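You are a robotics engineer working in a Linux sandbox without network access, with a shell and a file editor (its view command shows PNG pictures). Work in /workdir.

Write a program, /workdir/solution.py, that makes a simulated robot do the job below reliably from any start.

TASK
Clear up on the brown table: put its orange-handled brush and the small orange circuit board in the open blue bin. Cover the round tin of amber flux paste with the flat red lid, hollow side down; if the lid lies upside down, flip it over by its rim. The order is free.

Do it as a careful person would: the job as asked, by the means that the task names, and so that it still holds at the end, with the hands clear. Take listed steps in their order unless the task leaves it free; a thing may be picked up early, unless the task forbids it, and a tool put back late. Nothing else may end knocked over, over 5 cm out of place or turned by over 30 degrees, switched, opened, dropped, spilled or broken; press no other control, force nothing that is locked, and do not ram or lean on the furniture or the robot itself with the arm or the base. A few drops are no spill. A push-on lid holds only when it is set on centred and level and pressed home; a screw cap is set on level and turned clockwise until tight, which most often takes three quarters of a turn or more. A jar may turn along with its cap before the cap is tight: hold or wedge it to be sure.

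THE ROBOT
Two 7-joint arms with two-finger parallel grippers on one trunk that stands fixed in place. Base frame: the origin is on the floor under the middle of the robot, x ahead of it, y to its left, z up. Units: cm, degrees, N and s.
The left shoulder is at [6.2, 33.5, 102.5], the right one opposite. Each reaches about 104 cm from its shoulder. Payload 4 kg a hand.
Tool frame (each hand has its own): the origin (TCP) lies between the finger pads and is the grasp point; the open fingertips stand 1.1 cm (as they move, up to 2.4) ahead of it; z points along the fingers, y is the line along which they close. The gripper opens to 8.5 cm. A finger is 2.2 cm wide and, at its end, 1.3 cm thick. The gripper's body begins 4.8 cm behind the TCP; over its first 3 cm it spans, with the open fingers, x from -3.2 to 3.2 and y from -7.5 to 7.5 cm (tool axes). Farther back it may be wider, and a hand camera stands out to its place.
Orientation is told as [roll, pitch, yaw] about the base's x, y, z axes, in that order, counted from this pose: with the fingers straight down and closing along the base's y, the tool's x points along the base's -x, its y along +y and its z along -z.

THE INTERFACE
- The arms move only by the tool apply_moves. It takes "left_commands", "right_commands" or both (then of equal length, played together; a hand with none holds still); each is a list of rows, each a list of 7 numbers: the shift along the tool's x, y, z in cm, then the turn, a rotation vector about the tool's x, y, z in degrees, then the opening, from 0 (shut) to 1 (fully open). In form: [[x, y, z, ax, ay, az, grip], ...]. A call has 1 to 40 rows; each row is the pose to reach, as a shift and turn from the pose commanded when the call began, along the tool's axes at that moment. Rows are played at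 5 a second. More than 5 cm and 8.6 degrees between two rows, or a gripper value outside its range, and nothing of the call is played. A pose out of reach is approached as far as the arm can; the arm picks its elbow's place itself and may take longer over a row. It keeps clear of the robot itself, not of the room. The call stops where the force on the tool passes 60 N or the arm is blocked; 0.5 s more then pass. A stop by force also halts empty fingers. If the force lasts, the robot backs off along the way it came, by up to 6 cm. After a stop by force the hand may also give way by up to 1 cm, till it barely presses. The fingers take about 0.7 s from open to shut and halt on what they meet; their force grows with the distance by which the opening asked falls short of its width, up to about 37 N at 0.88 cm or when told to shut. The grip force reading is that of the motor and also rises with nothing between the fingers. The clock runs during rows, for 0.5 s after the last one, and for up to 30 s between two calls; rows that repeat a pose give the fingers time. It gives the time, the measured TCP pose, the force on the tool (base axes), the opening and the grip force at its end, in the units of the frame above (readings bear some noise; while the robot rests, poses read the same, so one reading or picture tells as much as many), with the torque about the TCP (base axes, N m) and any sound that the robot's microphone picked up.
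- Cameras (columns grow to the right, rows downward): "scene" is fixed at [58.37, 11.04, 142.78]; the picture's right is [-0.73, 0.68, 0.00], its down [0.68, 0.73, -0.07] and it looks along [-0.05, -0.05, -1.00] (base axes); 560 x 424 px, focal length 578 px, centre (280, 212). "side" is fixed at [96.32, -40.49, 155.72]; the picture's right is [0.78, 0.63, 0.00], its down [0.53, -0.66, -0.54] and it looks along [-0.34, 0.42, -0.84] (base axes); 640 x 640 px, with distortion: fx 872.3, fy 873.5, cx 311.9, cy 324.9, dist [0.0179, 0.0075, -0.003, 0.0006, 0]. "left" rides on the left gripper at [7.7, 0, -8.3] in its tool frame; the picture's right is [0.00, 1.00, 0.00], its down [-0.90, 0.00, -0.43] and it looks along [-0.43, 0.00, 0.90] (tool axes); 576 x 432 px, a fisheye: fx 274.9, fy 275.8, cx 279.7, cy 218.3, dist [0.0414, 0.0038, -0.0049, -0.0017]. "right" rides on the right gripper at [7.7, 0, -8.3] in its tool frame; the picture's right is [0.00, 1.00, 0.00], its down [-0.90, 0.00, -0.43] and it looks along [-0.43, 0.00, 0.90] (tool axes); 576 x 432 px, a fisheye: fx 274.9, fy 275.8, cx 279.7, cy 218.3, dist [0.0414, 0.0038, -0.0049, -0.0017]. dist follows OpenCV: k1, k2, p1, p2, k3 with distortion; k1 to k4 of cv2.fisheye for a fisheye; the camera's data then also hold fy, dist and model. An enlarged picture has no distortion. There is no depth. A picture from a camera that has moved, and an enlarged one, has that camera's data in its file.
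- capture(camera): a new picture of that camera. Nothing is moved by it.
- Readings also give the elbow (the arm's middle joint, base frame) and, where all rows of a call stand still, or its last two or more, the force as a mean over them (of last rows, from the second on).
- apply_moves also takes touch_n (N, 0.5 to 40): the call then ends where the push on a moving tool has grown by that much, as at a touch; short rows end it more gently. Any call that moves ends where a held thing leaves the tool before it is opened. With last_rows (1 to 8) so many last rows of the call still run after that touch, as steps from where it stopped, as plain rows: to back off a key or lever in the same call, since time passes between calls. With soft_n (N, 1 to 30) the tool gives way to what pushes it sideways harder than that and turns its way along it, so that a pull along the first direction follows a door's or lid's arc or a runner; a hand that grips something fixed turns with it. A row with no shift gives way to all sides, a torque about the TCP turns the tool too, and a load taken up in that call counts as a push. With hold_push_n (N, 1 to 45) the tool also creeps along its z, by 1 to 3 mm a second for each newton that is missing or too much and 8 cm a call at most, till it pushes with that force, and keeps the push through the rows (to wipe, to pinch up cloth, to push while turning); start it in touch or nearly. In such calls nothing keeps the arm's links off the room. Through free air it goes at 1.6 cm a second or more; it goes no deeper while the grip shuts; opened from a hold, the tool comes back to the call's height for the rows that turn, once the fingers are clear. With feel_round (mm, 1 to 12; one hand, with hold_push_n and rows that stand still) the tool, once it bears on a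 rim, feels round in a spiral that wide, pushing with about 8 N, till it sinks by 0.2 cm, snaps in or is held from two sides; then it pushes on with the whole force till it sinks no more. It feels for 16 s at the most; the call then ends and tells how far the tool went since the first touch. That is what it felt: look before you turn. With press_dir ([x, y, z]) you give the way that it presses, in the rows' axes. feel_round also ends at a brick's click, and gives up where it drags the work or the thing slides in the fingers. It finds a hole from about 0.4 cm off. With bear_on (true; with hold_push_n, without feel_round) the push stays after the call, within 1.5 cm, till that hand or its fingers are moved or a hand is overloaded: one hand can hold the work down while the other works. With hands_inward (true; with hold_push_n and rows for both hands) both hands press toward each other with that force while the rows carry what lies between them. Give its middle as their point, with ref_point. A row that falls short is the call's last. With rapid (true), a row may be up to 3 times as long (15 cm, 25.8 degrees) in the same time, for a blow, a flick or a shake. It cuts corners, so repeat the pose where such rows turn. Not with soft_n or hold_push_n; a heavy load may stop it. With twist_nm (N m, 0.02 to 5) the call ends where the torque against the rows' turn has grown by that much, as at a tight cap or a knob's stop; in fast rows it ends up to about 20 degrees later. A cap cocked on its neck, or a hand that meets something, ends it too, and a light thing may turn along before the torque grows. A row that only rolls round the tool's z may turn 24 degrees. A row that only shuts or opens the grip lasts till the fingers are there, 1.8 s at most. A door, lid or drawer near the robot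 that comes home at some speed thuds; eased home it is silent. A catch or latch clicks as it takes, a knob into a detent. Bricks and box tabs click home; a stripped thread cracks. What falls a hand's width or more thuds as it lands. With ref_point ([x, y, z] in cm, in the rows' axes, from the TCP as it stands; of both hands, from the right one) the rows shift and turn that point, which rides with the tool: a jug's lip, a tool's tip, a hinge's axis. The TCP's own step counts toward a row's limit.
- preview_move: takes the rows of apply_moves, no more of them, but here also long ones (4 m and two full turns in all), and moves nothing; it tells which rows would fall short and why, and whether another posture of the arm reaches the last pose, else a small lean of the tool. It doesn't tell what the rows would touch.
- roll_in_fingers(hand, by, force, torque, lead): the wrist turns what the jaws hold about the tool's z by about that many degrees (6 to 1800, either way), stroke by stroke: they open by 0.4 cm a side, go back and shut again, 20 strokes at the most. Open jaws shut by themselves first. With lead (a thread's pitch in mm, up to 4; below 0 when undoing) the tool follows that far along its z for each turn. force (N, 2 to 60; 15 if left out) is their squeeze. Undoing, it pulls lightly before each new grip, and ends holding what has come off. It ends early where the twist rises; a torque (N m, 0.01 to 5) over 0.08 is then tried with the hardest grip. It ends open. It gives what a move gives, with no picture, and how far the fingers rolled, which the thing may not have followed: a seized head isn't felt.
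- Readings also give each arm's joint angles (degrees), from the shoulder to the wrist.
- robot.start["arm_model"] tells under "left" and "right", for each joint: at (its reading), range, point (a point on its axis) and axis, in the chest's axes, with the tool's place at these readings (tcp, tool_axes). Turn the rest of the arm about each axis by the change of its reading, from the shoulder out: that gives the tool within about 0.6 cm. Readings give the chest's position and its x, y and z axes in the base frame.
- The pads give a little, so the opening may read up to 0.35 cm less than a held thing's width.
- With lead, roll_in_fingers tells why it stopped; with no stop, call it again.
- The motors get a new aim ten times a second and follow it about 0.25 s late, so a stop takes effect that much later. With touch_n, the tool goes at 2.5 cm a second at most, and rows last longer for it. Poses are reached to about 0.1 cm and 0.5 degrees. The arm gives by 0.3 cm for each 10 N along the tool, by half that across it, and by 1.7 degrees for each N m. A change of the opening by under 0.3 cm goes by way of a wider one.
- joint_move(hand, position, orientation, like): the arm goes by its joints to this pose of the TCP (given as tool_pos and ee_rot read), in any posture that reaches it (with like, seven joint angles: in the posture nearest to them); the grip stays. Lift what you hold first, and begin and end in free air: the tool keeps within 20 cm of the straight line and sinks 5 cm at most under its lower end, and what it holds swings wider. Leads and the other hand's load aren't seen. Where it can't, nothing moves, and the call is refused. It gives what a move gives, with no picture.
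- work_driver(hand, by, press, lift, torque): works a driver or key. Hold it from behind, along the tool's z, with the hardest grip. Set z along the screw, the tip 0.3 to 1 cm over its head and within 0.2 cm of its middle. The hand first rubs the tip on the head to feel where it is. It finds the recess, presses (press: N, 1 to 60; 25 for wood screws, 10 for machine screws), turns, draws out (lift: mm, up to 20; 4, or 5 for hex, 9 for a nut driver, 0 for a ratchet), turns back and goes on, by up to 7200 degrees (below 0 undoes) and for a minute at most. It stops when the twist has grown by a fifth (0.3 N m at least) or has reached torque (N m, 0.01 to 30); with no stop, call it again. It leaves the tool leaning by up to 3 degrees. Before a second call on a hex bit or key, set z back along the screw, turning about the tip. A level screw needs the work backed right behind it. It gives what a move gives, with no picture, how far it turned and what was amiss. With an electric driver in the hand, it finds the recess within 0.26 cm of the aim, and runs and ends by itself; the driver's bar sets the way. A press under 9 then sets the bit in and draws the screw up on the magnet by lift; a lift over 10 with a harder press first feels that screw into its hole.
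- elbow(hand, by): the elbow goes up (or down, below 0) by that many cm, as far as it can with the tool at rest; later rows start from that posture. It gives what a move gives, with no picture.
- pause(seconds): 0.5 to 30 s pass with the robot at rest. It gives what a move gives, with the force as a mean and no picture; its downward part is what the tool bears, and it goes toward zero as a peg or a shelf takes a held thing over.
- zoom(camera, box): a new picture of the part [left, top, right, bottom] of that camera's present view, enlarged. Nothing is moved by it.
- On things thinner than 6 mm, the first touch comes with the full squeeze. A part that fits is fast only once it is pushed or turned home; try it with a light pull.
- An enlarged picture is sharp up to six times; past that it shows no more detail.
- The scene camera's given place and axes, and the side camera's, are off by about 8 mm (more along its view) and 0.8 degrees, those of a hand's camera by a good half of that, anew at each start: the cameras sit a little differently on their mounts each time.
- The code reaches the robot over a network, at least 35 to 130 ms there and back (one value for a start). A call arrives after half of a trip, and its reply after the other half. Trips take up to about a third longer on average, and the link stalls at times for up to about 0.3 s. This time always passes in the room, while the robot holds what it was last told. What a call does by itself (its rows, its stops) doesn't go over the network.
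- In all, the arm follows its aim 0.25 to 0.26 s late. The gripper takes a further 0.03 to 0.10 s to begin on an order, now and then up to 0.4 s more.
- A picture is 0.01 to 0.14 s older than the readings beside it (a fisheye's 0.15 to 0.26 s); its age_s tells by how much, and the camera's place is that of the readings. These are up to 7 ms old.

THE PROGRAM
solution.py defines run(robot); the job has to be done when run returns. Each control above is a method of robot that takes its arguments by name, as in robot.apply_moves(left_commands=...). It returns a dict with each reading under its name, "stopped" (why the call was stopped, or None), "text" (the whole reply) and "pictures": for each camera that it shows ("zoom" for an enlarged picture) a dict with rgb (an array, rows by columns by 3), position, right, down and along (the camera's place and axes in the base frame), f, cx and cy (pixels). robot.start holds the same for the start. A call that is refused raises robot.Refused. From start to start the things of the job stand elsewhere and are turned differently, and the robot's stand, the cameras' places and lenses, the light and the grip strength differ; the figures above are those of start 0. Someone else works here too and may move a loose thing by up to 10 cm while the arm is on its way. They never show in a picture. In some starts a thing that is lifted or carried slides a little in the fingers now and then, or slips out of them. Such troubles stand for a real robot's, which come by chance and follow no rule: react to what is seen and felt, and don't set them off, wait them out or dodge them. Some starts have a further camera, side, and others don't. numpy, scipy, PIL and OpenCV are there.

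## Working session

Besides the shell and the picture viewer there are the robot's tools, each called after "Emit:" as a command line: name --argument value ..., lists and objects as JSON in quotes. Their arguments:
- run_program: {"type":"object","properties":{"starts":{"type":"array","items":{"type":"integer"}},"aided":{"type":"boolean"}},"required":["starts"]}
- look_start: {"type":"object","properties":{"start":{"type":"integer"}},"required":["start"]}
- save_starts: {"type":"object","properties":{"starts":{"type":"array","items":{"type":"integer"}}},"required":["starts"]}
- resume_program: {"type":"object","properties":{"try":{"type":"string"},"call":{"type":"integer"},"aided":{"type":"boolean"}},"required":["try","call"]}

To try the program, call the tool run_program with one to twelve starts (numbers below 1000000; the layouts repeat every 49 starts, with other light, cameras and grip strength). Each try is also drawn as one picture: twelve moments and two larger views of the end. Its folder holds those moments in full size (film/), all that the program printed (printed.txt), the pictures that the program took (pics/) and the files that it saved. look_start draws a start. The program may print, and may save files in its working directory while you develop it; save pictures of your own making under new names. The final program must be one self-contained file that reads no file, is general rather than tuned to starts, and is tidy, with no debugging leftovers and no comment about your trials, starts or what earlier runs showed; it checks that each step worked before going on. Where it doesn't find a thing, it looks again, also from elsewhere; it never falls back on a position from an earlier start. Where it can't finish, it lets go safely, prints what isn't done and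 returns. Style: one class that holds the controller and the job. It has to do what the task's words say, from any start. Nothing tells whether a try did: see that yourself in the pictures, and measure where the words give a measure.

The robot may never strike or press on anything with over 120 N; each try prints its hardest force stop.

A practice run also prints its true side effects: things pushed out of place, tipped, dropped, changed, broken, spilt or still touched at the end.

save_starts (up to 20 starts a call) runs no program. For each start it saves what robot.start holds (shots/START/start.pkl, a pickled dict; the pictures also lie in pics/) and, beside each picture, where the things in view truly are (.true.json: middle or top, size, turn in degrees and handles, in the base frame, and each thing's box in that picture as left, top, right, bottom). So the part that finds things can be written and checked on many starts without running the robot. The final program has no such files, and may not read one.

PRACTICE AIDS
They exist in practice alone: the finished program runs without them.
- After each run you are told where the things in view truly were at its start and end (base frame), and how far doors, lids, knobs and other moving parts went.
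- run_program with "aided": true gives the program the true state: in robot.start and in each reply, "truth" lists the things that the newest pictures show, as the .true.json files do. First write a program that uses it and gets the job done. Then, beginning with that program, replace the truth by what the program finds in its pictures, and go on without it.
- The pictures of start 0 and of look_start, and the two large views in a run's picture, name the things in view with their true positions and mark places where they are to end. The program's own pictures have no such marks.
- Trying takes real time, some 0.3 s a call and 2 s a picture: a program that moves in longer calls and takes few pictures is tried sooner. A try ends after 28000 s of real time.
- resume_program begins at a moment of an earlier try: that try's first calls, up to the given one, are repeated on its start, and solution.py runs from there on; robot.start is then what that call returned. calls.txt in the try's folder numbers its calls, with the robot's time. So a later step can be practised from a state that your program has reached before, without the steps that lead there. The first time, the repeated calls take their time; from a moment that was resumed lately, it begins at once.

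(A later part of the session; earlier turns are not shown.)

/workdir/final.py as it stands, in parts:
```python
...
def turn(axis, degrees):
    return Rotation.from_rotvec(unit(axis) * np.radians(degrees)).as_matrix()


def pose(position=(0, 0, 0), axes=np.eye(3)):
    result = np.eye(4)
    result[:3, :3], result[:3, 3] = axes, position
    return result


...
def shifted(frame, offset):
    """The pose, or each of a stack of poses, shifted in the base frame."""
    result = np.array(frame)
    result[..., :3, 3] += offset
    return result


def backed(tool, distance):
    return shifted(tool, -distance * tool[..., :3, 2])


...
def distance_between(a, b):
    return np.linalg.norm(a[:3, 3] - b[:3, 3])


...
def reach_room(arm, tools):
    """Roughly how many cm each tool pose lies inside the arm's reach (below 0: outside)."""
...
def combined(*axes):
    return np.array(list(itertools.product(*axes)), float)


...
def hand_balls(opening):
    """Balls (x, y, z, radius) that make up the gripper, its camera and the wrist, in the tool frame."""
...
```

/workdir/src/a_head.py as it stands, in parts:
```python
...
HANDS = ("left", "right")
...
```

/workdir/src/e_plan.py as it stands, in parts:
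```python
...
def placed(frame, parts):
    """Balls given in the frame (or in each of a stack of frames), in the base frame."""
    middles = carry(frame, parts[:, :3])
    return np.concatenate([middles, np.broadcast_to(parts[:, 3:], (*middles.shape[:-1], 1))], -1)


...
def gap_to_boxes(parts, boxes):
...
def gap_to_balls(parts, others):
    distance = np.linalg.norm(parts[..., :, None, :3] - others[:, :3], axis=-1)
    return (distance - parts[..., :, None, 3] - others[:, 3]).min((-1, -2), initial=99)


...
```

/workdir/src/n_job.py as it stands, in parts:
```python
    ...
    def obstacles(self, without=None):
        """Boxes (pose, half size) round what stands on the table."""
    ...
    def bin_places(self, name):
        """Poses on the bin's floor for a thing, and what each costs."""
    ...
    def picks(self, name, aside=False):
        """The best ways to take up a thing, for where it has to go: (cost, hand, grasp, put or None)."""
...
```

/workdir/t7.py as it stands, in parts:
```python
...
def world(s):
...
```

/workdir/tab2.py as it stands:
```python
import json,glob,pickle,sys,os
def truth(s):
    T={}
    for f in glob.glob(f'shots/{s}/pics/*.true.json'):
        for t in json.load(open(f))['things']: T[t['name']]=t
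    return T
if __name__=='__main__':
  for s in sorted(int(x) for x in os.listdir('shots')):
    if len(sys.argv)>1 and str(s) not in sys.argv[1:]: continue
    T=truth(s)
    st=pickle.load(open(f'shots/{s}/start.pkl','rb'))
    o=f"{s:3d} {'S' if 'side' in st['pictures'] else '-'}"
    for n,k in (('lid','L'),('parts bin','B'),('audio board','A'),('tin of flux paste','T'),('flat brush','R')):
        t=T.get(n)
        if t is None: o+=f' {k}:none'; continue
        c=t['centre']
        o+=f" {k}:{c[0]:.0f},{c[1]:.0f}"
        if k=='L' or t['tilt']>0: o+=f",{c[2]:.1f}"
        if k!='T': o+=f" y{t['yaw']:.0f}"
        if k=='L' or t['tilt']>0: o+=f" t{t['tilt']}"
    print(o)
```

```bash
        self.load["place"] = np.linalg.inv(tool) @ self.measure_lid(views, tool @ self.load["place"])

    def hand_over(self):
        """Turn the lid over: stand it on edge between the hands and take its rim from the top side."""
        giver = self.load["hand"]
        taker = OTHER[giver]
        self.park(taker)
        for _, place, grasp, put in self.handovers():
            landing, final = place @ grasp["open"], put[1] @ grasp["shut"]
            giving = place @ np.linalg.inv(self.load["place"])
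            self.set_opening(taker, grasp["opening"])
            if self.travel(giver, giving, [backed(giving, 8)]) and any(
                    self.travel(taker, backed(landing, LOOKING_DISTANCE), [landing, *onward])
                    for onward in ([shifted(final, 19 * Z), final], [])):
                break
        else:
            raise RuntimeError("the hands find no place to meet")
        self.check_load()
        self.measure_load(self.pictures(*[(hand, place[:3, 3], 13) for hand in HANDS]))
        place = self.tool(giver) @ self.load["place"]
        holding = placed(self.tool(giver), hand_balls(self.width(giver)))
        try:
            if gap_to_balls(placed(place @ grasp["open"], hand_balls(grasp["opening"])), holding) < 0:
                raise RuntimeError("the lid has slid in the fingers")
            self.must_move(taker, backed(place @ grasp["open"], APPROACH))
            place = self.pinch(taker, place, grasp)
        except RuntimeError:
            self.set_opening(taker, grasp["opening"])
            self.move(taker, backed(self.aim[taker], LOOKING_DISTANCE))
            raise
        self.set_opening(giver, 2.2)
        self.load = {"name": "lid", "hand": taker, "grasp": grasp, "place": np.linalg.inv(self.tool(taker)) @ place}
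        self.must_move(giver, backed(self.aim[giver], 3), step=0.7)
        self.must_move(giver, backed(self.aim[giver], 8))
        self.park(giver)

    def deliver(self, aside=False):
        """Put down what is held: where it belongs if that can be done from this grasp, else on a free spot."""
        name, hand, grasp = self.load["name"], self.load["hand"], self.load["grasp"]
        self.park(OTHER[hand])
        if name == "lid":
            self.measure_load(self.glance(hand, (self.tool(hand) @ self.load["place"])[:3, 3]))
            if not grasp["top"]:
                return self.hand_over()
        for _ in range(4):
            planned = [self.bin, self.things.get("tin", self.bin), *self.things.values()]
            puts = self.puts(hand, name, grasp, self.load["place"], self.destinations(name, aside), self.aim[hand])
            for _, place, final in puts:
                tool = place @ np.linalg.inv(self.load["place"])
                if self.travel(hand, self.raised(hand, tool), [tool]):
                    break
            else:
                raise RuntimeError(f"there is no place to put the {name}")
            self.check_load()
            views = self.glance(hand, (self.tool(hand) @ self.load["place"])[:3, 3] if name == "lid" else place[:3, 3])
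            if name == "lid":
                self.measure_load(views)
            now = [self.bin, self.things.get("tin", self.bin), *self.things.values()]
            steady = len(now) == len(planned) and all(distance_between(a, b) < 0.7 for a, b in zip(now, planned))
            if steady and angle_between(place @ np.linalg.inv(self.load["place"]), tool) < 6:
                return self.set_down(place, final)
        raise RuntimeError("things keep changing their places")

    def set_down(self, place, final):
        name, hand, grasp = self.load["name"], self.load["hand"], self.load["grasp"]
        tool = place @ np.linalg.inv(self.load["place"])
        self.must_move(hand, self.raised(hand, tool))
        if self.move(hand, shifted(tool, 2.2 * Z), step=0.5, touch_n=4):
            self.feel_toward(hand, shifted(tool, -0.3 * Z))
        self.check_load()
        if self.tool(hand)[2, 3] > tool[2, 3] + (1.0 if name == "lid" else 3.0):
            raise RuntimeError(f"the {name} met something on its way down")
        start = self.aim[hand]
        if name == "lid":
            end, opening = start @ np.linalg.inv(grasp["shut"]) @ grasp["open"], grasp["opening"]
        else:
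            end, opening = start, self.width(hand) + RELEASE_GAP
        way = between(start, shifted(end, 0.1 * Z), max(distance_between(start, end), 0.1) / 3.5, 90)
        self.play(hand, [start, *way], np.linspace(self.width(hand), opening, len(way) + 1))
        self.load = None
        if name == "lid":
            self.lid, self.covered_tin = place, self.things["tin"] if final else None
        elif final:
            self.stowed[name] = np.linalg.inv(self.bin) @ place
        self.must_move(hand, shifted(self.aim[hand], 2.5 * Z), step=0.5)
        self.must_move(hand, self.raised(hand, self.aim[hand]))

    # ------------------------------------------------------------ the job

    def tin_is_covered(self):
        if self.covered_tin is None or "tin" in self.things:
            return False
        x, y, z = within(self.lid, self.covered_tin[:3, 3])
        return self.lid[2, 2] > np.cos(np.radians(7)) and abs(z - TAB_END) < 0.5 and np.hypot(x, y) < 1.5

    def undone(self):
        tasks = [f"the {name} is not in the bin" for name in ("board", "brush") if name not in self.stowed]
        return tasks + ([] if self.lid is not None and self.tin_is_covered() else ["the tin is not covered"])

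    def next_fetch(self):
        """What to take up next: the things for the bin while the lid is in the way of neither, else the lid."""
        lid = placed(self.lid, body_balls("lid"))
        bin_is_free = np.any(np.abs(within(self.bin, lid[:, :3]))[:, :2] > (7.5, 11.7), axis=1).all()
        for name in ("board", "brush"):
            if bin_is_free and name in self.things and gap_to_boxes(
                    lid, [(self.things[name], np.add(HALF_SIZE[name], (0, 0, 2)))]) > 0.1:
                plans = self.picks(name)
                if plans:
                    return name, plans, False
        aside = self.tin_is_covered()
        return "lid", self.picks("lid", aside), aside

    def recover(self):
        """After trouble: let go with a hand that holds nothing properly, and bring both hands up."""
        if self.load and not self.grips(self.load["hand"], self.load["grasp"]):
            self.load = None
        for hand in HANDS:
            self.aim[hand] = self.tool(hand)
            if not self.holds(hand) and self.opening[hand] == 0:
                self.set_opening(hand, min(self.width(hand) + 1.5, FULL_OPENING))
            up = self.raised(hand, self.aim[hand])
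            if distance_between(up, self.aim[hand]) > 1:
                self.move(hand, backed(self.aim[hand], 1.5), backed(up, 1.5), step=1.2)

    def work(self):
        aside = False
        for _ in range(MOST_STEPS):
            try:
                if self.load:
                    self.deliver(aside)
                    continue
                self.survey()
                if not self.undone():
                    break
                name, plans, aside = self.next_fetch()
                self.fetch(name, plans)
            except (RuntimeError, self.robot.Refused) as trouble:
                print("Trying again:", trouble)
                self.troubles += 1
                self.recover()
        for hand in HANDS:
            self.park(hand)
        print("Not done: " + "; ".join(self.undone()) if self.undone() else "The job is done.")


def run(robot):
    TableJob(robot).work()
E
python3 - <<'E'
h=open('/workdir/src/a_head.py').read()
h=h.replace("from scipy.spatial.transform","from scipy.spatial import cKDTree\nfrom scipy.spatial.transform")
h=h.rstrip('\n')+'''

APPROACH = 2.5              # the last stretch toward a grasp runs along the fingers
LOOKING_DISTANCE = 12.0     # a hand looks at a held lid from so far back
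RELEASE_GAP = 0.9           # the fingers open so much wider than a flat thing to let it go
MOST_STEPS = 30


'''
open('/workdir/src/a_head.py','w').write(h)
E
cat > mk3.sh <<'E'
cd /workdir; cat src/a_head.py src/b_geom.py src/a_things.py src/c_vision.py src/d_fit.py src/e_plan.py src/m_motion.py src/n_job.py > final.py
if [ "$1" = dev ]; then cat final.py dev/hook.py > solution.py; else cp final.py solution.py; fi
E
printf '\n\n' >> src/c_vision.py
cat > t7.py <<'E'
import sys,pickle,time,numpy as np,os
os.system('sh mk3.sh x')
exec(open('final.py').read())
from tab2 import truth
np.set_printoptions(precision=1,suppress=True,linewidth=200)
class R:
    class Refused(Exception): pass
def world(s):
    r=R(); r.start=pickle.load(open(f'shots/{s}/start.pkl','rb')); j=TableJob(r); T=truth(s)
    b=np.array(T['flat brush']['centre']); j.table=np.array([b[0]+6.8,b[1]+6.4,38.])
    t=T['parts bin']; j.bin=flat_pose(*t['centre'][:2],38,t['yaw'])
    for n,k,o in (('tin','tin of flux paste',0),('board','audio board',90),('brush','flat brush',0)):
        if k in T: j.things[n]=flat_pose(*T[k]['centre'][:2],38,T[k]['yaw']+o)
    t=T['lid']; best=None
    for a in range(0,360,10):
        Rm=turn([np.cos(np.radians(a)),np.sin(np.radians(a)),0],t['tilt'] if t['tilt']<90 else 180-t['tilt'])
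        for y in range(0,180,2) :
            A=Rm@turn(Z,y)@(np.eye(3) if t['tilt']<90 else turn(X,180))
            if abs((np.degrees(np.arctan2(A[1,0],A[0,0]))-t['yaw']+90)%180-90)>1.5: continue
            P=pose(t['centre'],A); p=carry(P,LID_SHAPE[:-8])[:,2]; pp=placed(P,body_balls('lid'))
            e=abs(p.min()-t['foot_top_z'][0])+abs(p.max()-t['foot_top_z'][1])+3*abs(gap_to_boxes(pp,[(j.bin@pose(m),h) for m,h in BIN_BOXES]))*(t['centre'][2]>42)-(A[1,2]>0)*(30<t['tilt']<150)
            if best is None or e<best[0]: best=(e,P)
    j.lid=best[1]; j.clutter=np.array([[b[0]+.4+dx,b[1]-3.9+dy,38.3,.1] for dx in(-.4,.4) for dy in (-.7,0,.7)])
    return j
def desc(p):
    c,h,g,put=p
    return f"{c:.1f} {h[0]} {'T' if g['top'] else 'H'}{g['cost']:.1f}"+('' if put is None else f" put{put[0]:.1f}{'' if put[2] else ' SPARE'}")
if __name__=='__main__':
  for s in map(int,sys.argv[1:]) if len(sys.argv)>1 else range(49):
    j=world(s); o=[]; t0=time.time()
    for step in range(6):
        if not j.undone(): break
        name,plans,aside=j.next_fetch()
        if not plans: o.append(name+' NONE'); break
        c,h,g,put=plans[0]; o.append(name+' '+desc(plans[0]))
        if put is None:
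            j.aim[h]=shifted(j.lid@g['shut'],Z*17); j.load=dict(name='lid',hand=h,grasp=g,place=np.linalg.inv(g['shut'])); j.lid=None; j.reading=dict(j.reading,**{h+'_grip_width':.3})
            hs=j.handovers(); j.load=None
            if not hs: o.append('HANDOVER NONE'); break
            put=hs[0][3]; o.append(f"ho{hs[0][0]:.1f} g{hs[0][2]['cost']:.1f} put{put[0]:.1f}{'' if put[2] else ' SPARE'}")
        if name=='lid':
            j.lid=put[1]
            if put[2]: j.covered_tin=j.things.pop('tin')
        elif put[2]: j.stowed[name]=np.linalg.inv(j.bin)@put[1]; j.things.pop(name)
        else: j.things[name]=put[1]
    print(s,' | '.join(o),f'{time.time()-t0:.0f}s',flush=True)
E
timeout 550 python3 t7.py 0 1 2 3 4 7 14 24
```

```text
0 lid 6.4 l H2.1 | HANDOVER NONE 1s
1 lid 1.5 l T0.0 put1.5 | board 5.8 l T2.0 put3.8 | brush 4.2 l T0.6 put3.5 4s
2 board 8.6 l T2.1 put4.9 | brush 5.1 l T0.6 put4.4 | lid 3.0 l H0.0 | HANDOVER NONE 3s
3 lid 9.8 l T1.5 put6.4 | board 5.8 l T2.0 put3.8 | brush 3.4 l T1.2 put2.2 2s
4 brush 7.7 l T1.2 put6.1 | lid 3.0 l H0.0 | ho25.7 g2.4 put9.2 | board 9.2 l T2.1 put7.1 3s
7 board 34.7 r T1.9 put32.7 SPARE | board 33.2 r T0.6 put32.6 SPARE | board 33.2 r T0.6 put32.6 SPARE | board 33.2 r T0.6 put32.6 SPARE | board 33.2 r T0.6 put32.6 SPARE | board 33.2 r T0.6 put32.6 SPARE 3s
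14 lid 7.6 l H2.9 | ho24.4 g2.4 put5.1 | board 10.8 l T1.9 put6.2 | brush 3.3 l T0.6 put2.6 3s
24 lid 4.1 l H0.9 | ho22.5 g1.6 put1.6 | board 6.9 r T2.0 put4.8 | brush 2.8 l T0.6 put2.1 6s
```

```bash
cd /workdir; cat > t8.py <<'E'
exec(open('t7.py').read().split("if __name__")[0])
j=world(7); P,c=j.bin_places('board'); print(len(P))
for hand in HANDS:
  for g in j.grasps['board']:
    T=P@g['shut']; room=reach_room(j.arm[hand],T); gap=gap_to_boxes(placed(T,hand_balls(7.2)),j.obstacles('board'))
    m=np.minimum(room,gap*5); k=m.argmax()
    if m[k]>-1: print(hand,g['shut'][:3,3],g['shut'][:3,2],g['shut'][0,0].round(1),room[k].round(1),gap[k].round(1),reach_room(j.arm[hand],shifted(T[k],17*Z)).round(1))
j=world(2); name,plans,aside='lid',j.picks('lid'),0
c,h,g,put=plans[0]
j.aim[h]=shifted(j.lid@g['shut'],Z*17); j.load=dict(name='lid',hand=h,grasp=g,place=np.linalg.inv(g['shut'])); j.lid=None
holding=placed(g['shut'],hand_balls(2))
print([ (round(distance_between(q['shut'],g['shut']),1),gap_to_balls(placed(q['open'],hand_balls(2.9)),holding).round(1)) for q in j.grasps['lid'] if q['top']][::8])
for x,y,z in combined((-10,-4),(-3,3),(21,26)):
    L=pose(j.table+[x,y,z],turn(X,90)); print(x,y,z,[reach_room(j.arm['left'],L@pose(axes=turn(Z,s))@g['shut']).round(1).item() for s in (0,90,180,270)],[reach_room(j.arm['right'],backed(L@pose(axes=turn(Z,s))@j.grasps['lid'][18]['open'],12)).round(1).item() for s in (0,90,180,270)])
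E
python3 t8.py
```

```text
1218
left [-0.6  0.   2. ] [ 0.3  0.  -1. ] 1.0 -0.9 0.0 5.3
left [0.6 0.  2. ] [-0.3  0.  -1. ] -1.0 -0.9 0.0 5.3
left [-1.2  0.   1.9] [-0.2  0.  -1. ] -1.0 -0.1 -0.1 5.6
left [-0.9  0.   2. ] [-0.3  0.  -1. ] -1.0 0.2 -0.1 6.1
left [-0.7  0.   2.1] [-0.5  0.  -0.9] -0.9 0.1 0.3 5.7
left [1.2 0.  1.9] [ 0.2  0.  -1. ] 1.0 -0.1 -0.1 5.6
left [0.9 0.  2. ] [ 0.3  0.  -1. ] 1.0 0.2 -0.1 6.1
left [0.7 0.  2.1] [ 0.5  0.  -0.9] 0.9 0.1 0.3 5.7
left [-2.7  0.   1.9] [-0.2  0.  -1. ] -1.0 0.8 0.3 6.5
left [-2.4  0.   2. ] [-0.3  0.  -1. ] -1.0 1.2 -0.1 7.4
left [-2.2  0.   2.1] [-0.5  0.  -0.9] -0.9 0.4 0.1 6.8
left [-2.   0.   2.1] [-0.6  0.  -0.8] -0.8 1.6 0.5 7.8
left [2.7 0.  1.9] [ 0.2  0.  -1. ] 1.0 0.8 0.3 6.5
left [2.4 0.  2. ] [ 0.3  0.  -1. ] 1.0 1.2 -0.1 7.4
left [2.2 0.  2.1] [ 0.5  0.  -0.9] 0.9 0.4 0.1 6.8
left [2.  0.  2.1] [ 0.6  0.  -0.8] 0.8 1.6 0.5 7.8
[(np.float64(10.5), np.float64(4.5)), (np.float64(10.7), np.float64(4.7)), (np.float64(11.3), np.float64(5.4)), (np.float64(12.2), np.float64(6.6)), (np.float64(13.4), np.float64(8.1)), (np.float64(5.0), np.float64(-0.1)), (np.float64(5.5), np.float64(0.3)), (np.float64(6.6), np.float64(2.1)), (np.float64(8.1), np.float64(4.1)), (np.float64(9.8), np.float64(6.2)), (np.float64(14.1), np.float64(8.3)), (np.float64(8.0), np.float64(2.0))]
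-10.0 -3.0 21.0 [0.8, 2.5, 0.4, -1.3] [2.4, 2.1, -6.6, -0.4]
-10.0 -3.0 26.0 [-0.3, 1.4, -0.5, -2.3] [1.2, 1.3, -1.9, -1.9]
-10.0 3.0 21.0 [-1.7, 0.2, -2.2, -4.2] [5.8, 4.1, -6.5, 2.0]
-10.0 3.0 26.0 [-3.1, -1.1, -3.3, -5.4] [4.8, 4.9, -1.3, 0.6]
-4.0 -3.0 21.0 [2.0, 1.3, 1.9, -0.1] [3.4, 3.6, -10.9, -2.6]
-4.0 -3.0 26.0 [0.9, 2.9, 1.0, -1.0] [2.3, 2.8, -3.1, 0.1]
-4.0 3.0 21.0 [-0.4, 0.7, -0.5, -2.8] [6.5, 5.7, -11.0, -2.7]
-4.0 3.0 26.0 [-1.7, 0.6, -1.6, -3.9] [5.5, 6.2, -2.9, 0.3]
```

```bash
cd /workdir && ls && wc -l src/*.py && cat mk3.sh && cat src/a_head.py src/b_geom.py src/a_things.py
```

```text
dev
final.py
mk.sh
mk2.sh
mk3.sh
mont.py
pics
pr.sh
runs
sheet.py
shots
solution.py
src
start0
t1.py
t2.py
t3.py
t4.py
t5.py
t6.py
t7.py
t8.py
tab.py
tab2.py
v1.png
v2.png
v3.png
v4.png
vt.py
   35 src/a_head.py
   64 src/a_things.py
  177 src/b_geom.py
   50 src/c_vision.py
  255 src/d_fit.py
   91 src/e_plan.py
  271 src/m_motion.py
  389 src/n_job.py
 1332 total
cd /workdir; cat src/a_head.py src/b_geom.py src/a_things.py src/c_vision.py src/d_fit.py src/e_plan.py src/m_motion.py src/n_job.py > final.py
if [ "$1" = dev ]; then cat final.py dev/hook.py > solution.py; else cp final.py solution.py; fi
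"""Put the brush and the circuit board in the blue bin and cover the flux tin with the red lid.

Units are cm, degrees, N and s. A pose is a 4 x 4 matrix; unless said otherwise it is in the base frame.
"""
import itertools

import cv2
import numpy as np
from scipy import ndimage
from scipy.optimize import least_squares
from scipy.spatial import cKDTree
from scipy.spatial.transform import Rotation

HANDS = ("left", "right")
OTHER = {"left": "right", "right": "left"}
SIDE = {"left": 1, "right": -1}
X, Y, Z = np.eye(3)

# The robot.
FINGERS_DOWN = np.diag([-1.0, 1.0, -1.0])
FULL_OPENING = 8.5
CAMERA_PLACE = np.array([7.7, 0.0, -8.3])
CAMERA_AXES = np.array([[0.0, -0.9026, -0.4305], [1.0, 0.0, 0.0], [0.0, -0.4305, 0.9026]])
WRIST_BEHIND_TCP = 30.95
UPPER_ARM, FOREARM = 42.1, 31.4

# Where a low table in front of the robot is first looked for.
WORKPLACE = np.array([59.0, 4.0, 38.0])

APPROACH = 2.5              # the last stretch toward a grasp runs along the fingers
LOOKING_DISTANCE = 12.0     # a hand looks at a held lid from so far back
RELEASE_GAP = 0.9           # the fingers open so much wider than a flat thing to let it go
MOST_STEPS = 30




# ---------------------------------------------------------------- geometry

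def unit(v):
    v = np.asarray(v, float)
    return v / np.linalg.norm(v, axis=-1, keepdims=True)


def turn(axis, degrees):
    return Rotation.from_rotvec(unit(axis) * np.radians(degrees)).as_matrix()


def pose(position=(0, 0, 0), axes=np.eye(3)):
    result = np.eye(4)
    result[:3, :3], result[:3, 3] = axes, position
    return result


def flat_pose(x, y, z, yaw):
    return pose((x, y, z), turn(Z, yaw))


def small_pose(values):
    """The pose for a shift and a rotation vector in degrees."""
    return pose(values[:3], Rotation.from_rotvec(values[3:6], degrees=True).as_matrix())


def axes_from(z, y):
    """Axes with this z and with their y as near to the given one as can be."""
    z = unit(z)
    y = unit(y - z * np.dot(y, z))
    return np.column_stack([np.cross(y, z), y, z])


def shifted(frame, offset):
    """The pose, or each of a stack of poses, shifted in the base frame."""
    result = np.array(frame)
    result[..., :3, 3] += offset
    return result


def backed(tool, distance):
    return shifted(tool, -distance * tool[..., :3, 2])


def carry(frame, points):
    """Points given in the frame (or in each of a stack of frames), in the base frame."""
    return points @ np.swapaxes(frame[..., :3, :3], -1, -2) + frame[..., None, :3, 3]


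def within(frame, points):
    return (points - frame[:3, 3]) @ frame[:3, :3]


def angle_between(a, b):
    return np.degrees(np.arccos(np.clip((np.trace(a[:3, :3].T @ b[:3, :3]) - 1) / 2, -1, 1)))


def distance_between(a, b):
    return np.linalg.norm(a[:3, 3] - b[:3, 3])


def between(a, b, step, turn_step):
    """Poses along the straight way from a (left out) to b."""
    count = max(1, int(np.ceil(max(distance_between(a, b) / step, angle_between(a, b) / turn_step))))
    twist = Rotation.from_matrix(a[:3, :3].T @ b[:3, :3]).as_rotvec()
    return [pose(a[:3, 3] + (b[:3, 3] - a[:3, 3]) * u, a[:3, :3] @ Rotation.from_rotvec(twist * u).as_matrix())
            for u in np.arange(1, count + 1) / count]


def pose_from_reading(position, angles):
    return pose(position, Rotation.from_euler("xyz", angles, degrees=True).as_matrix() @ FINGERS_DOWN)


def reading_angles(tool):
    return Rotation.from_matrix(tool[:3, :3] @ FINGERS_DOWN).as_euler("xyz", degrees=True).tolist()


def tip_reach(opening):
    """How far the fingertips stand ahead of the TCP: they swing on links and advance as they shut."""
    return np.sqrt(5.75 ** 2 - (opening / 2 - 0.58) ** 2) - 3.35


def looking_pose(target, eye, yaw):
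    """The tool pose that puts the hand's camera at eye and sees the target clear of the fingers."""
    axes = axes_from(target - eye, turn(Z, yaw) @ Y) @ turn(Y, 8)
    return pose(eye - axes @ CAMERA_PLACE, axes)


# ---------------------------------------------------------------- arm kinematics

POSTURE_SEEDS = np.array([[a, 80, c, 80, e, f, g] for a, c, e, f, g in itertools.product(
    (-30, 30), (-50, 0, 50), (-100, 0, 100), (-50, 50), (-90, 90))], float)


def read_arm(start, hand):
    model = start["arm_model"][hand]
    arm = {key: np.array(model[key], float) for key in ("at", "range", "point", "tcp")}
    arm["axis"] = unit(model["axis"])
    arm["tool"] = Rotation.from_matrix(np.transpose(model["tool_axes"])).as_matrix()
    arm["chest"] = np.array(start["chest position"], float)
    arm["shoulder"] = arm["chest"] + [*arm["point"][0, :2], arm["point"][1, 2]]
    return arm


def arm_frames(arm, joints):
    """For each row of joint angles: the TCP, the tool's axes, and a point and the axis of each joint."""
    axes, origin = np.tile(np.eye(3), (len(joints), 1, 1)), np.tile(arm["chest"], (len(joints), 1))
    points, directions = [], []
    for j in range(7):
        points.append(axes @ arm["point"][j] + origin)
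        directions.append(axes @ arm["axis"][j])
        change = np.outer(joints[:, j] - arm["at"][j], arm["axis"][j])
        axes = axes @ Rotation.from_rotvec(change, degrees=True).as_matrix()
        origin = points[-1] - axes @ arm["point"][j]
    return axes @ arm["tcp"] + origin, axes @ arm["tool"], np.stack(points, 1), np.stack(directions, 1)


def solve_joints(arm, seeds, tool, rounds=36):
    """Damped least squares from each seed, easing away from the joints' ends: angles, and which arrived."""
    joints = np.array(seeds, float)
    low, high = arm["range"].T
    for left in range(rounds, -1, -1):
        tcp, axes, points, directions = arm_frames(arm, joints)
        error = np.hstack([(tool[:3, 3] - tcp) / 30,
                           Rotation.from_matrix(tool[:3, :3] @ axes.transpose(0, 2, 1)).as_rotvec()])
        if not left:
            return joints, np.linalg.norm(error, axis=1) < 0.01
        jacobian = np.concatenate([np.cross(directions, tcp[:, None] - points) / 30, directions], 2)
        inverse = jacobian @ np.linalg.inv(jacobian.transpose(0, 2, 1) @ jacobian + 2e-3 * np.eye(6))
        ease = -0.05 * (left > 6) * ((2 * joints - low - high) / (high - low)) ** 5 * (np.arange(7) != 3)
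        step = np.degrees((inverse @ (error - (ease[:, None] @ jacobian)[:, 0])[..., None])[..., 0] + ease)
        joints += step * np.minimum(1, 25 / np.abs(step).max(1, keepdims=True).clip(1e-9))
        joints[:, ::2] = (joints[:, ::2] + 180) % 360 - 180
        joints[:, 1::2] = np.clip(joints[:, 1::2], low[1::2], high[1::2])


def postures(arm, tools, now):
    """Postures at the first tool pose from which the others can be followed, the most comfortable first."""
    low, high = arm["range"].T
    first, good = solve_joints(arm, np.vstack([POSTURE_SEEDS, now]), tools[0])
    first = joints = first[good]
    cost = np.abs(first - now).sum(1) / 60
    for i, tool in enumerate(tools):
        if i and len(first):
            earlier = joints
            joints, good = solve_joints(arm, earlier, tool, rounds=10)
            cost = cost + np.where(good & (np.abs(joints - earlier).max(1) < 100), 0, np.inf)
        if not len(first):
            return []
        room = np.minimum(joints - low, high - joints) + 35 * (np.arange(7) == 3)
        elbow = arm_frames(arm, joints)[2][:, 3]
        cost = cost + np.where(room.min(1) > 4, 0, np.inf) + (
            (np.maximum(0, 45 - room) ** 2).sum(1) / 80 + np.maximum(0, 20 - np.abs(joints[:, 5])) / 4
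            - elbow[:, 2] / 5 + np.maximum(0, 25 - elbow[:, 0]) + np.maximum(0, 22 - np.abs(elbow[:, 1])) / 2
        ) / len(tools)
    chosen = []
    for i in np.argsort(cost):
        if np.isfinite(cost[i]) and all(np.abs(first[i] - q).max() > 30 for q in chosen):
            chosen.append(first[i])
    return chosen[:4]


def reach_room(arm, tools):
    """Roughly how many cm each tool pose lies inside the arm's reach (below 0: outside)."""
    along = tools[..., :3, 2]
    wrist = tools[..., :3, 3] - WRIST_BEHIND_TCP * along
    span = wrist - arm["shoulder"]
    length = np.linalg.norm(span, axis=-1)
    bent = np.clip(length, 30, UPPER_ARM + FOREARM)
    at_shoulder = np.degrees(np.arccos((UPPER_ARM ** 2 + bent ** 2 - FOREARM ** 2) / (2 * UPPER_ARM * bent)))
    at_wrist = np.degrees(np.arccos((FOREARM ** 2 + bent ** 2 - UPPER_ARM ** 2) / (2 * FOREARM * bent)))
    droop = np.degrees(np.arccos(span[..., 2] / length)) - at_shoulder
    kink = np.degrees(np.arccos(np.clip((along * span).sum(-1) / length, -1, 1))) + 0.3 * at_wrist
    off_trunk = np.hypot(wrist[..., 0], np.maximum(np.abs(wrist[..., 1]) - 15, 0)) - 25
    return np.min([72.6 - length, length - 34, (120 - droop) / 2, (110 - kink) / 2, off_trunk], axis=0)
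# ---------------------------------------------------------------- shapes

def combined(*axes):
    return np.array(list(itertools.product(*axes)), float)


def balls(radius, xs, ys, zs):
    return combined(xs, ys, zs, [radius])


def rounded_outline(half_x, half_y, radius, z):
    angles = np.radians(np.linspace(0, 90, 7))
    corner = np.column_stack([half_x - radius + radius * np.cos(angles), half_y - radius + radius * np.sin(angles),
                              np.full(len(angles), z)])
    return np.vstack([corner * [*signs, 1] for signs in combined((1, -1), (1, -1))])


def hand_balls(opening):
    """Balls (x, y, z, radius) that make up the gripper, its camera and the wrist, in the tool frame."""
    tip, half = tip_reach(opening), opening / 2
    return np.vstack([
        balls(0.6, (-0.55, 0.55), (-half - 0.6, half + 0.6), tip - np.array([0.5, 1.3, 2.1, 2.9])),
        balls(1.2, (0,), (-half - 1.2, half + 1.2, -half - 2.6, half + 2.6), (tip - 4.3,)),
        balls(2.2, (0,), (-half / 2 - 2.3, half / 2 + 2.3), (tip - 6.4, -6.8)),
        balls(3.8, (0,), (0,), (-8.6, -11.5)),
        balls(4.6, (0,), (0,), np.arange(-15, -36, -4.0)),
        balls(2.0, (-3.8, 5.5, 8.4), (-1, 1), (-9.8,)),
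        balls(2.4, (5.8,), (-2.6, 0, 2.6), (-15.2,))])


# The lid's frame lies in the middle of its body: x along it, z out of its top. Its top has a raised ring round a
# sunk panel; its hollow side has a thin skirt, and at each end a tab on which it stands.
LID_HALF = np.array([8.5, 4.9, 0.85])
RING_WIDTH, TOP_PANEL, HOLLOW_PANEL, TAB_END = 1.25, 0.48, 0.18, -1.85
LID_SHAPE = np.vstack([rounded_outline(8.52, 4.9, 2.95, -0.82), rounded_outline(8.52, 4.9, 2.95, 0.55),
                       rounded_outline(8.1, 4.48, 2.53, 0.85), combined((-8.55, 8.55), (-2.35, 2.35), (-1.78, 0.3))])

# The bin's frame lies in the middle of its foot, with the low wall toward -y. Boxes are (middle, half size).
BIN_SHAPE = np.vstack([combined((-7.37, 7.37), (-11.62, 11.62), (12.3,)), combined((-6.9, 6.9), (-10.9, 10.9), (0,))])
BIN_HEIGHT, BIN_FLOOR = 12.5, 0.4
BIN_BOXES = np.array([[(side * 7.15, 0, 6.25), (0.35, 11.75, 6.25)] for side in (-1, 1)]
                     + [[(side * 6.8, -11.4, 6.25), (0.7, 0.35, 6.25)] for side in (-1, 1)]
                     + [[(0, 11.3, 6.25), (7.5, 0.45, 6.25)], [(0, 10.7, 11), (7.5, 0.9, 0.9)],
                        [(0, -11.2, 3.4), (7.5, 0.55, 3.4)], [(0, 0, 0), (7, 11, BIN_FLOOR)]])
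BIN_EDGES = np.array([(-7.3, -11.5, 12.4), (-7.3, 11.5, 12.4), (7.3, 11.5, 12.4), (7.3, -11.5, 12.4),
                      (6.5, -11.2, 12.4), (6.5, -11.2, 6.6), (-6.5, -11.2, 6.6), (-6.5, -11.2, 12.4)])

# Flat things have their frame on the table under their middle, x along them (the brush: toward its bristles).
TABLE_HALF = 20.85
HALF_SIZE = {"board": (5.1, 3.15, 0.7), "brush": (7.85, 1.7, 0.55), "tin": (3.0, 3.0, 0.8)}
FACE_HEIGHT = {"board": 0.3, "brush": 0.8, "tin": 1.5}
HANDLE_PROFILE = ((-7.85, -7.6, -7.0, -5.0, -1.0, 0.4, 1.6, 2.6), (0.1, 0.6, 0.95, 0.9, 0.6, 0.75, 1.6, 1.65))


def face_of(name, points):
    """Which points in its own frame lie on the orange face of a flat thing."""
    x, y = points[..., 0], points[..., 1]
    if name == "tin":
        return np.hypot(x, y) < 2.8
    if name == "board":
        return (np.abs(x) < HALF_SIZE[name][0]) & (np.abs(y) < HALF_SIZE[name][1])
    return np.abs(y) < np.interp(x, *HANDLE_PROFILE, left=0, right=0)
```

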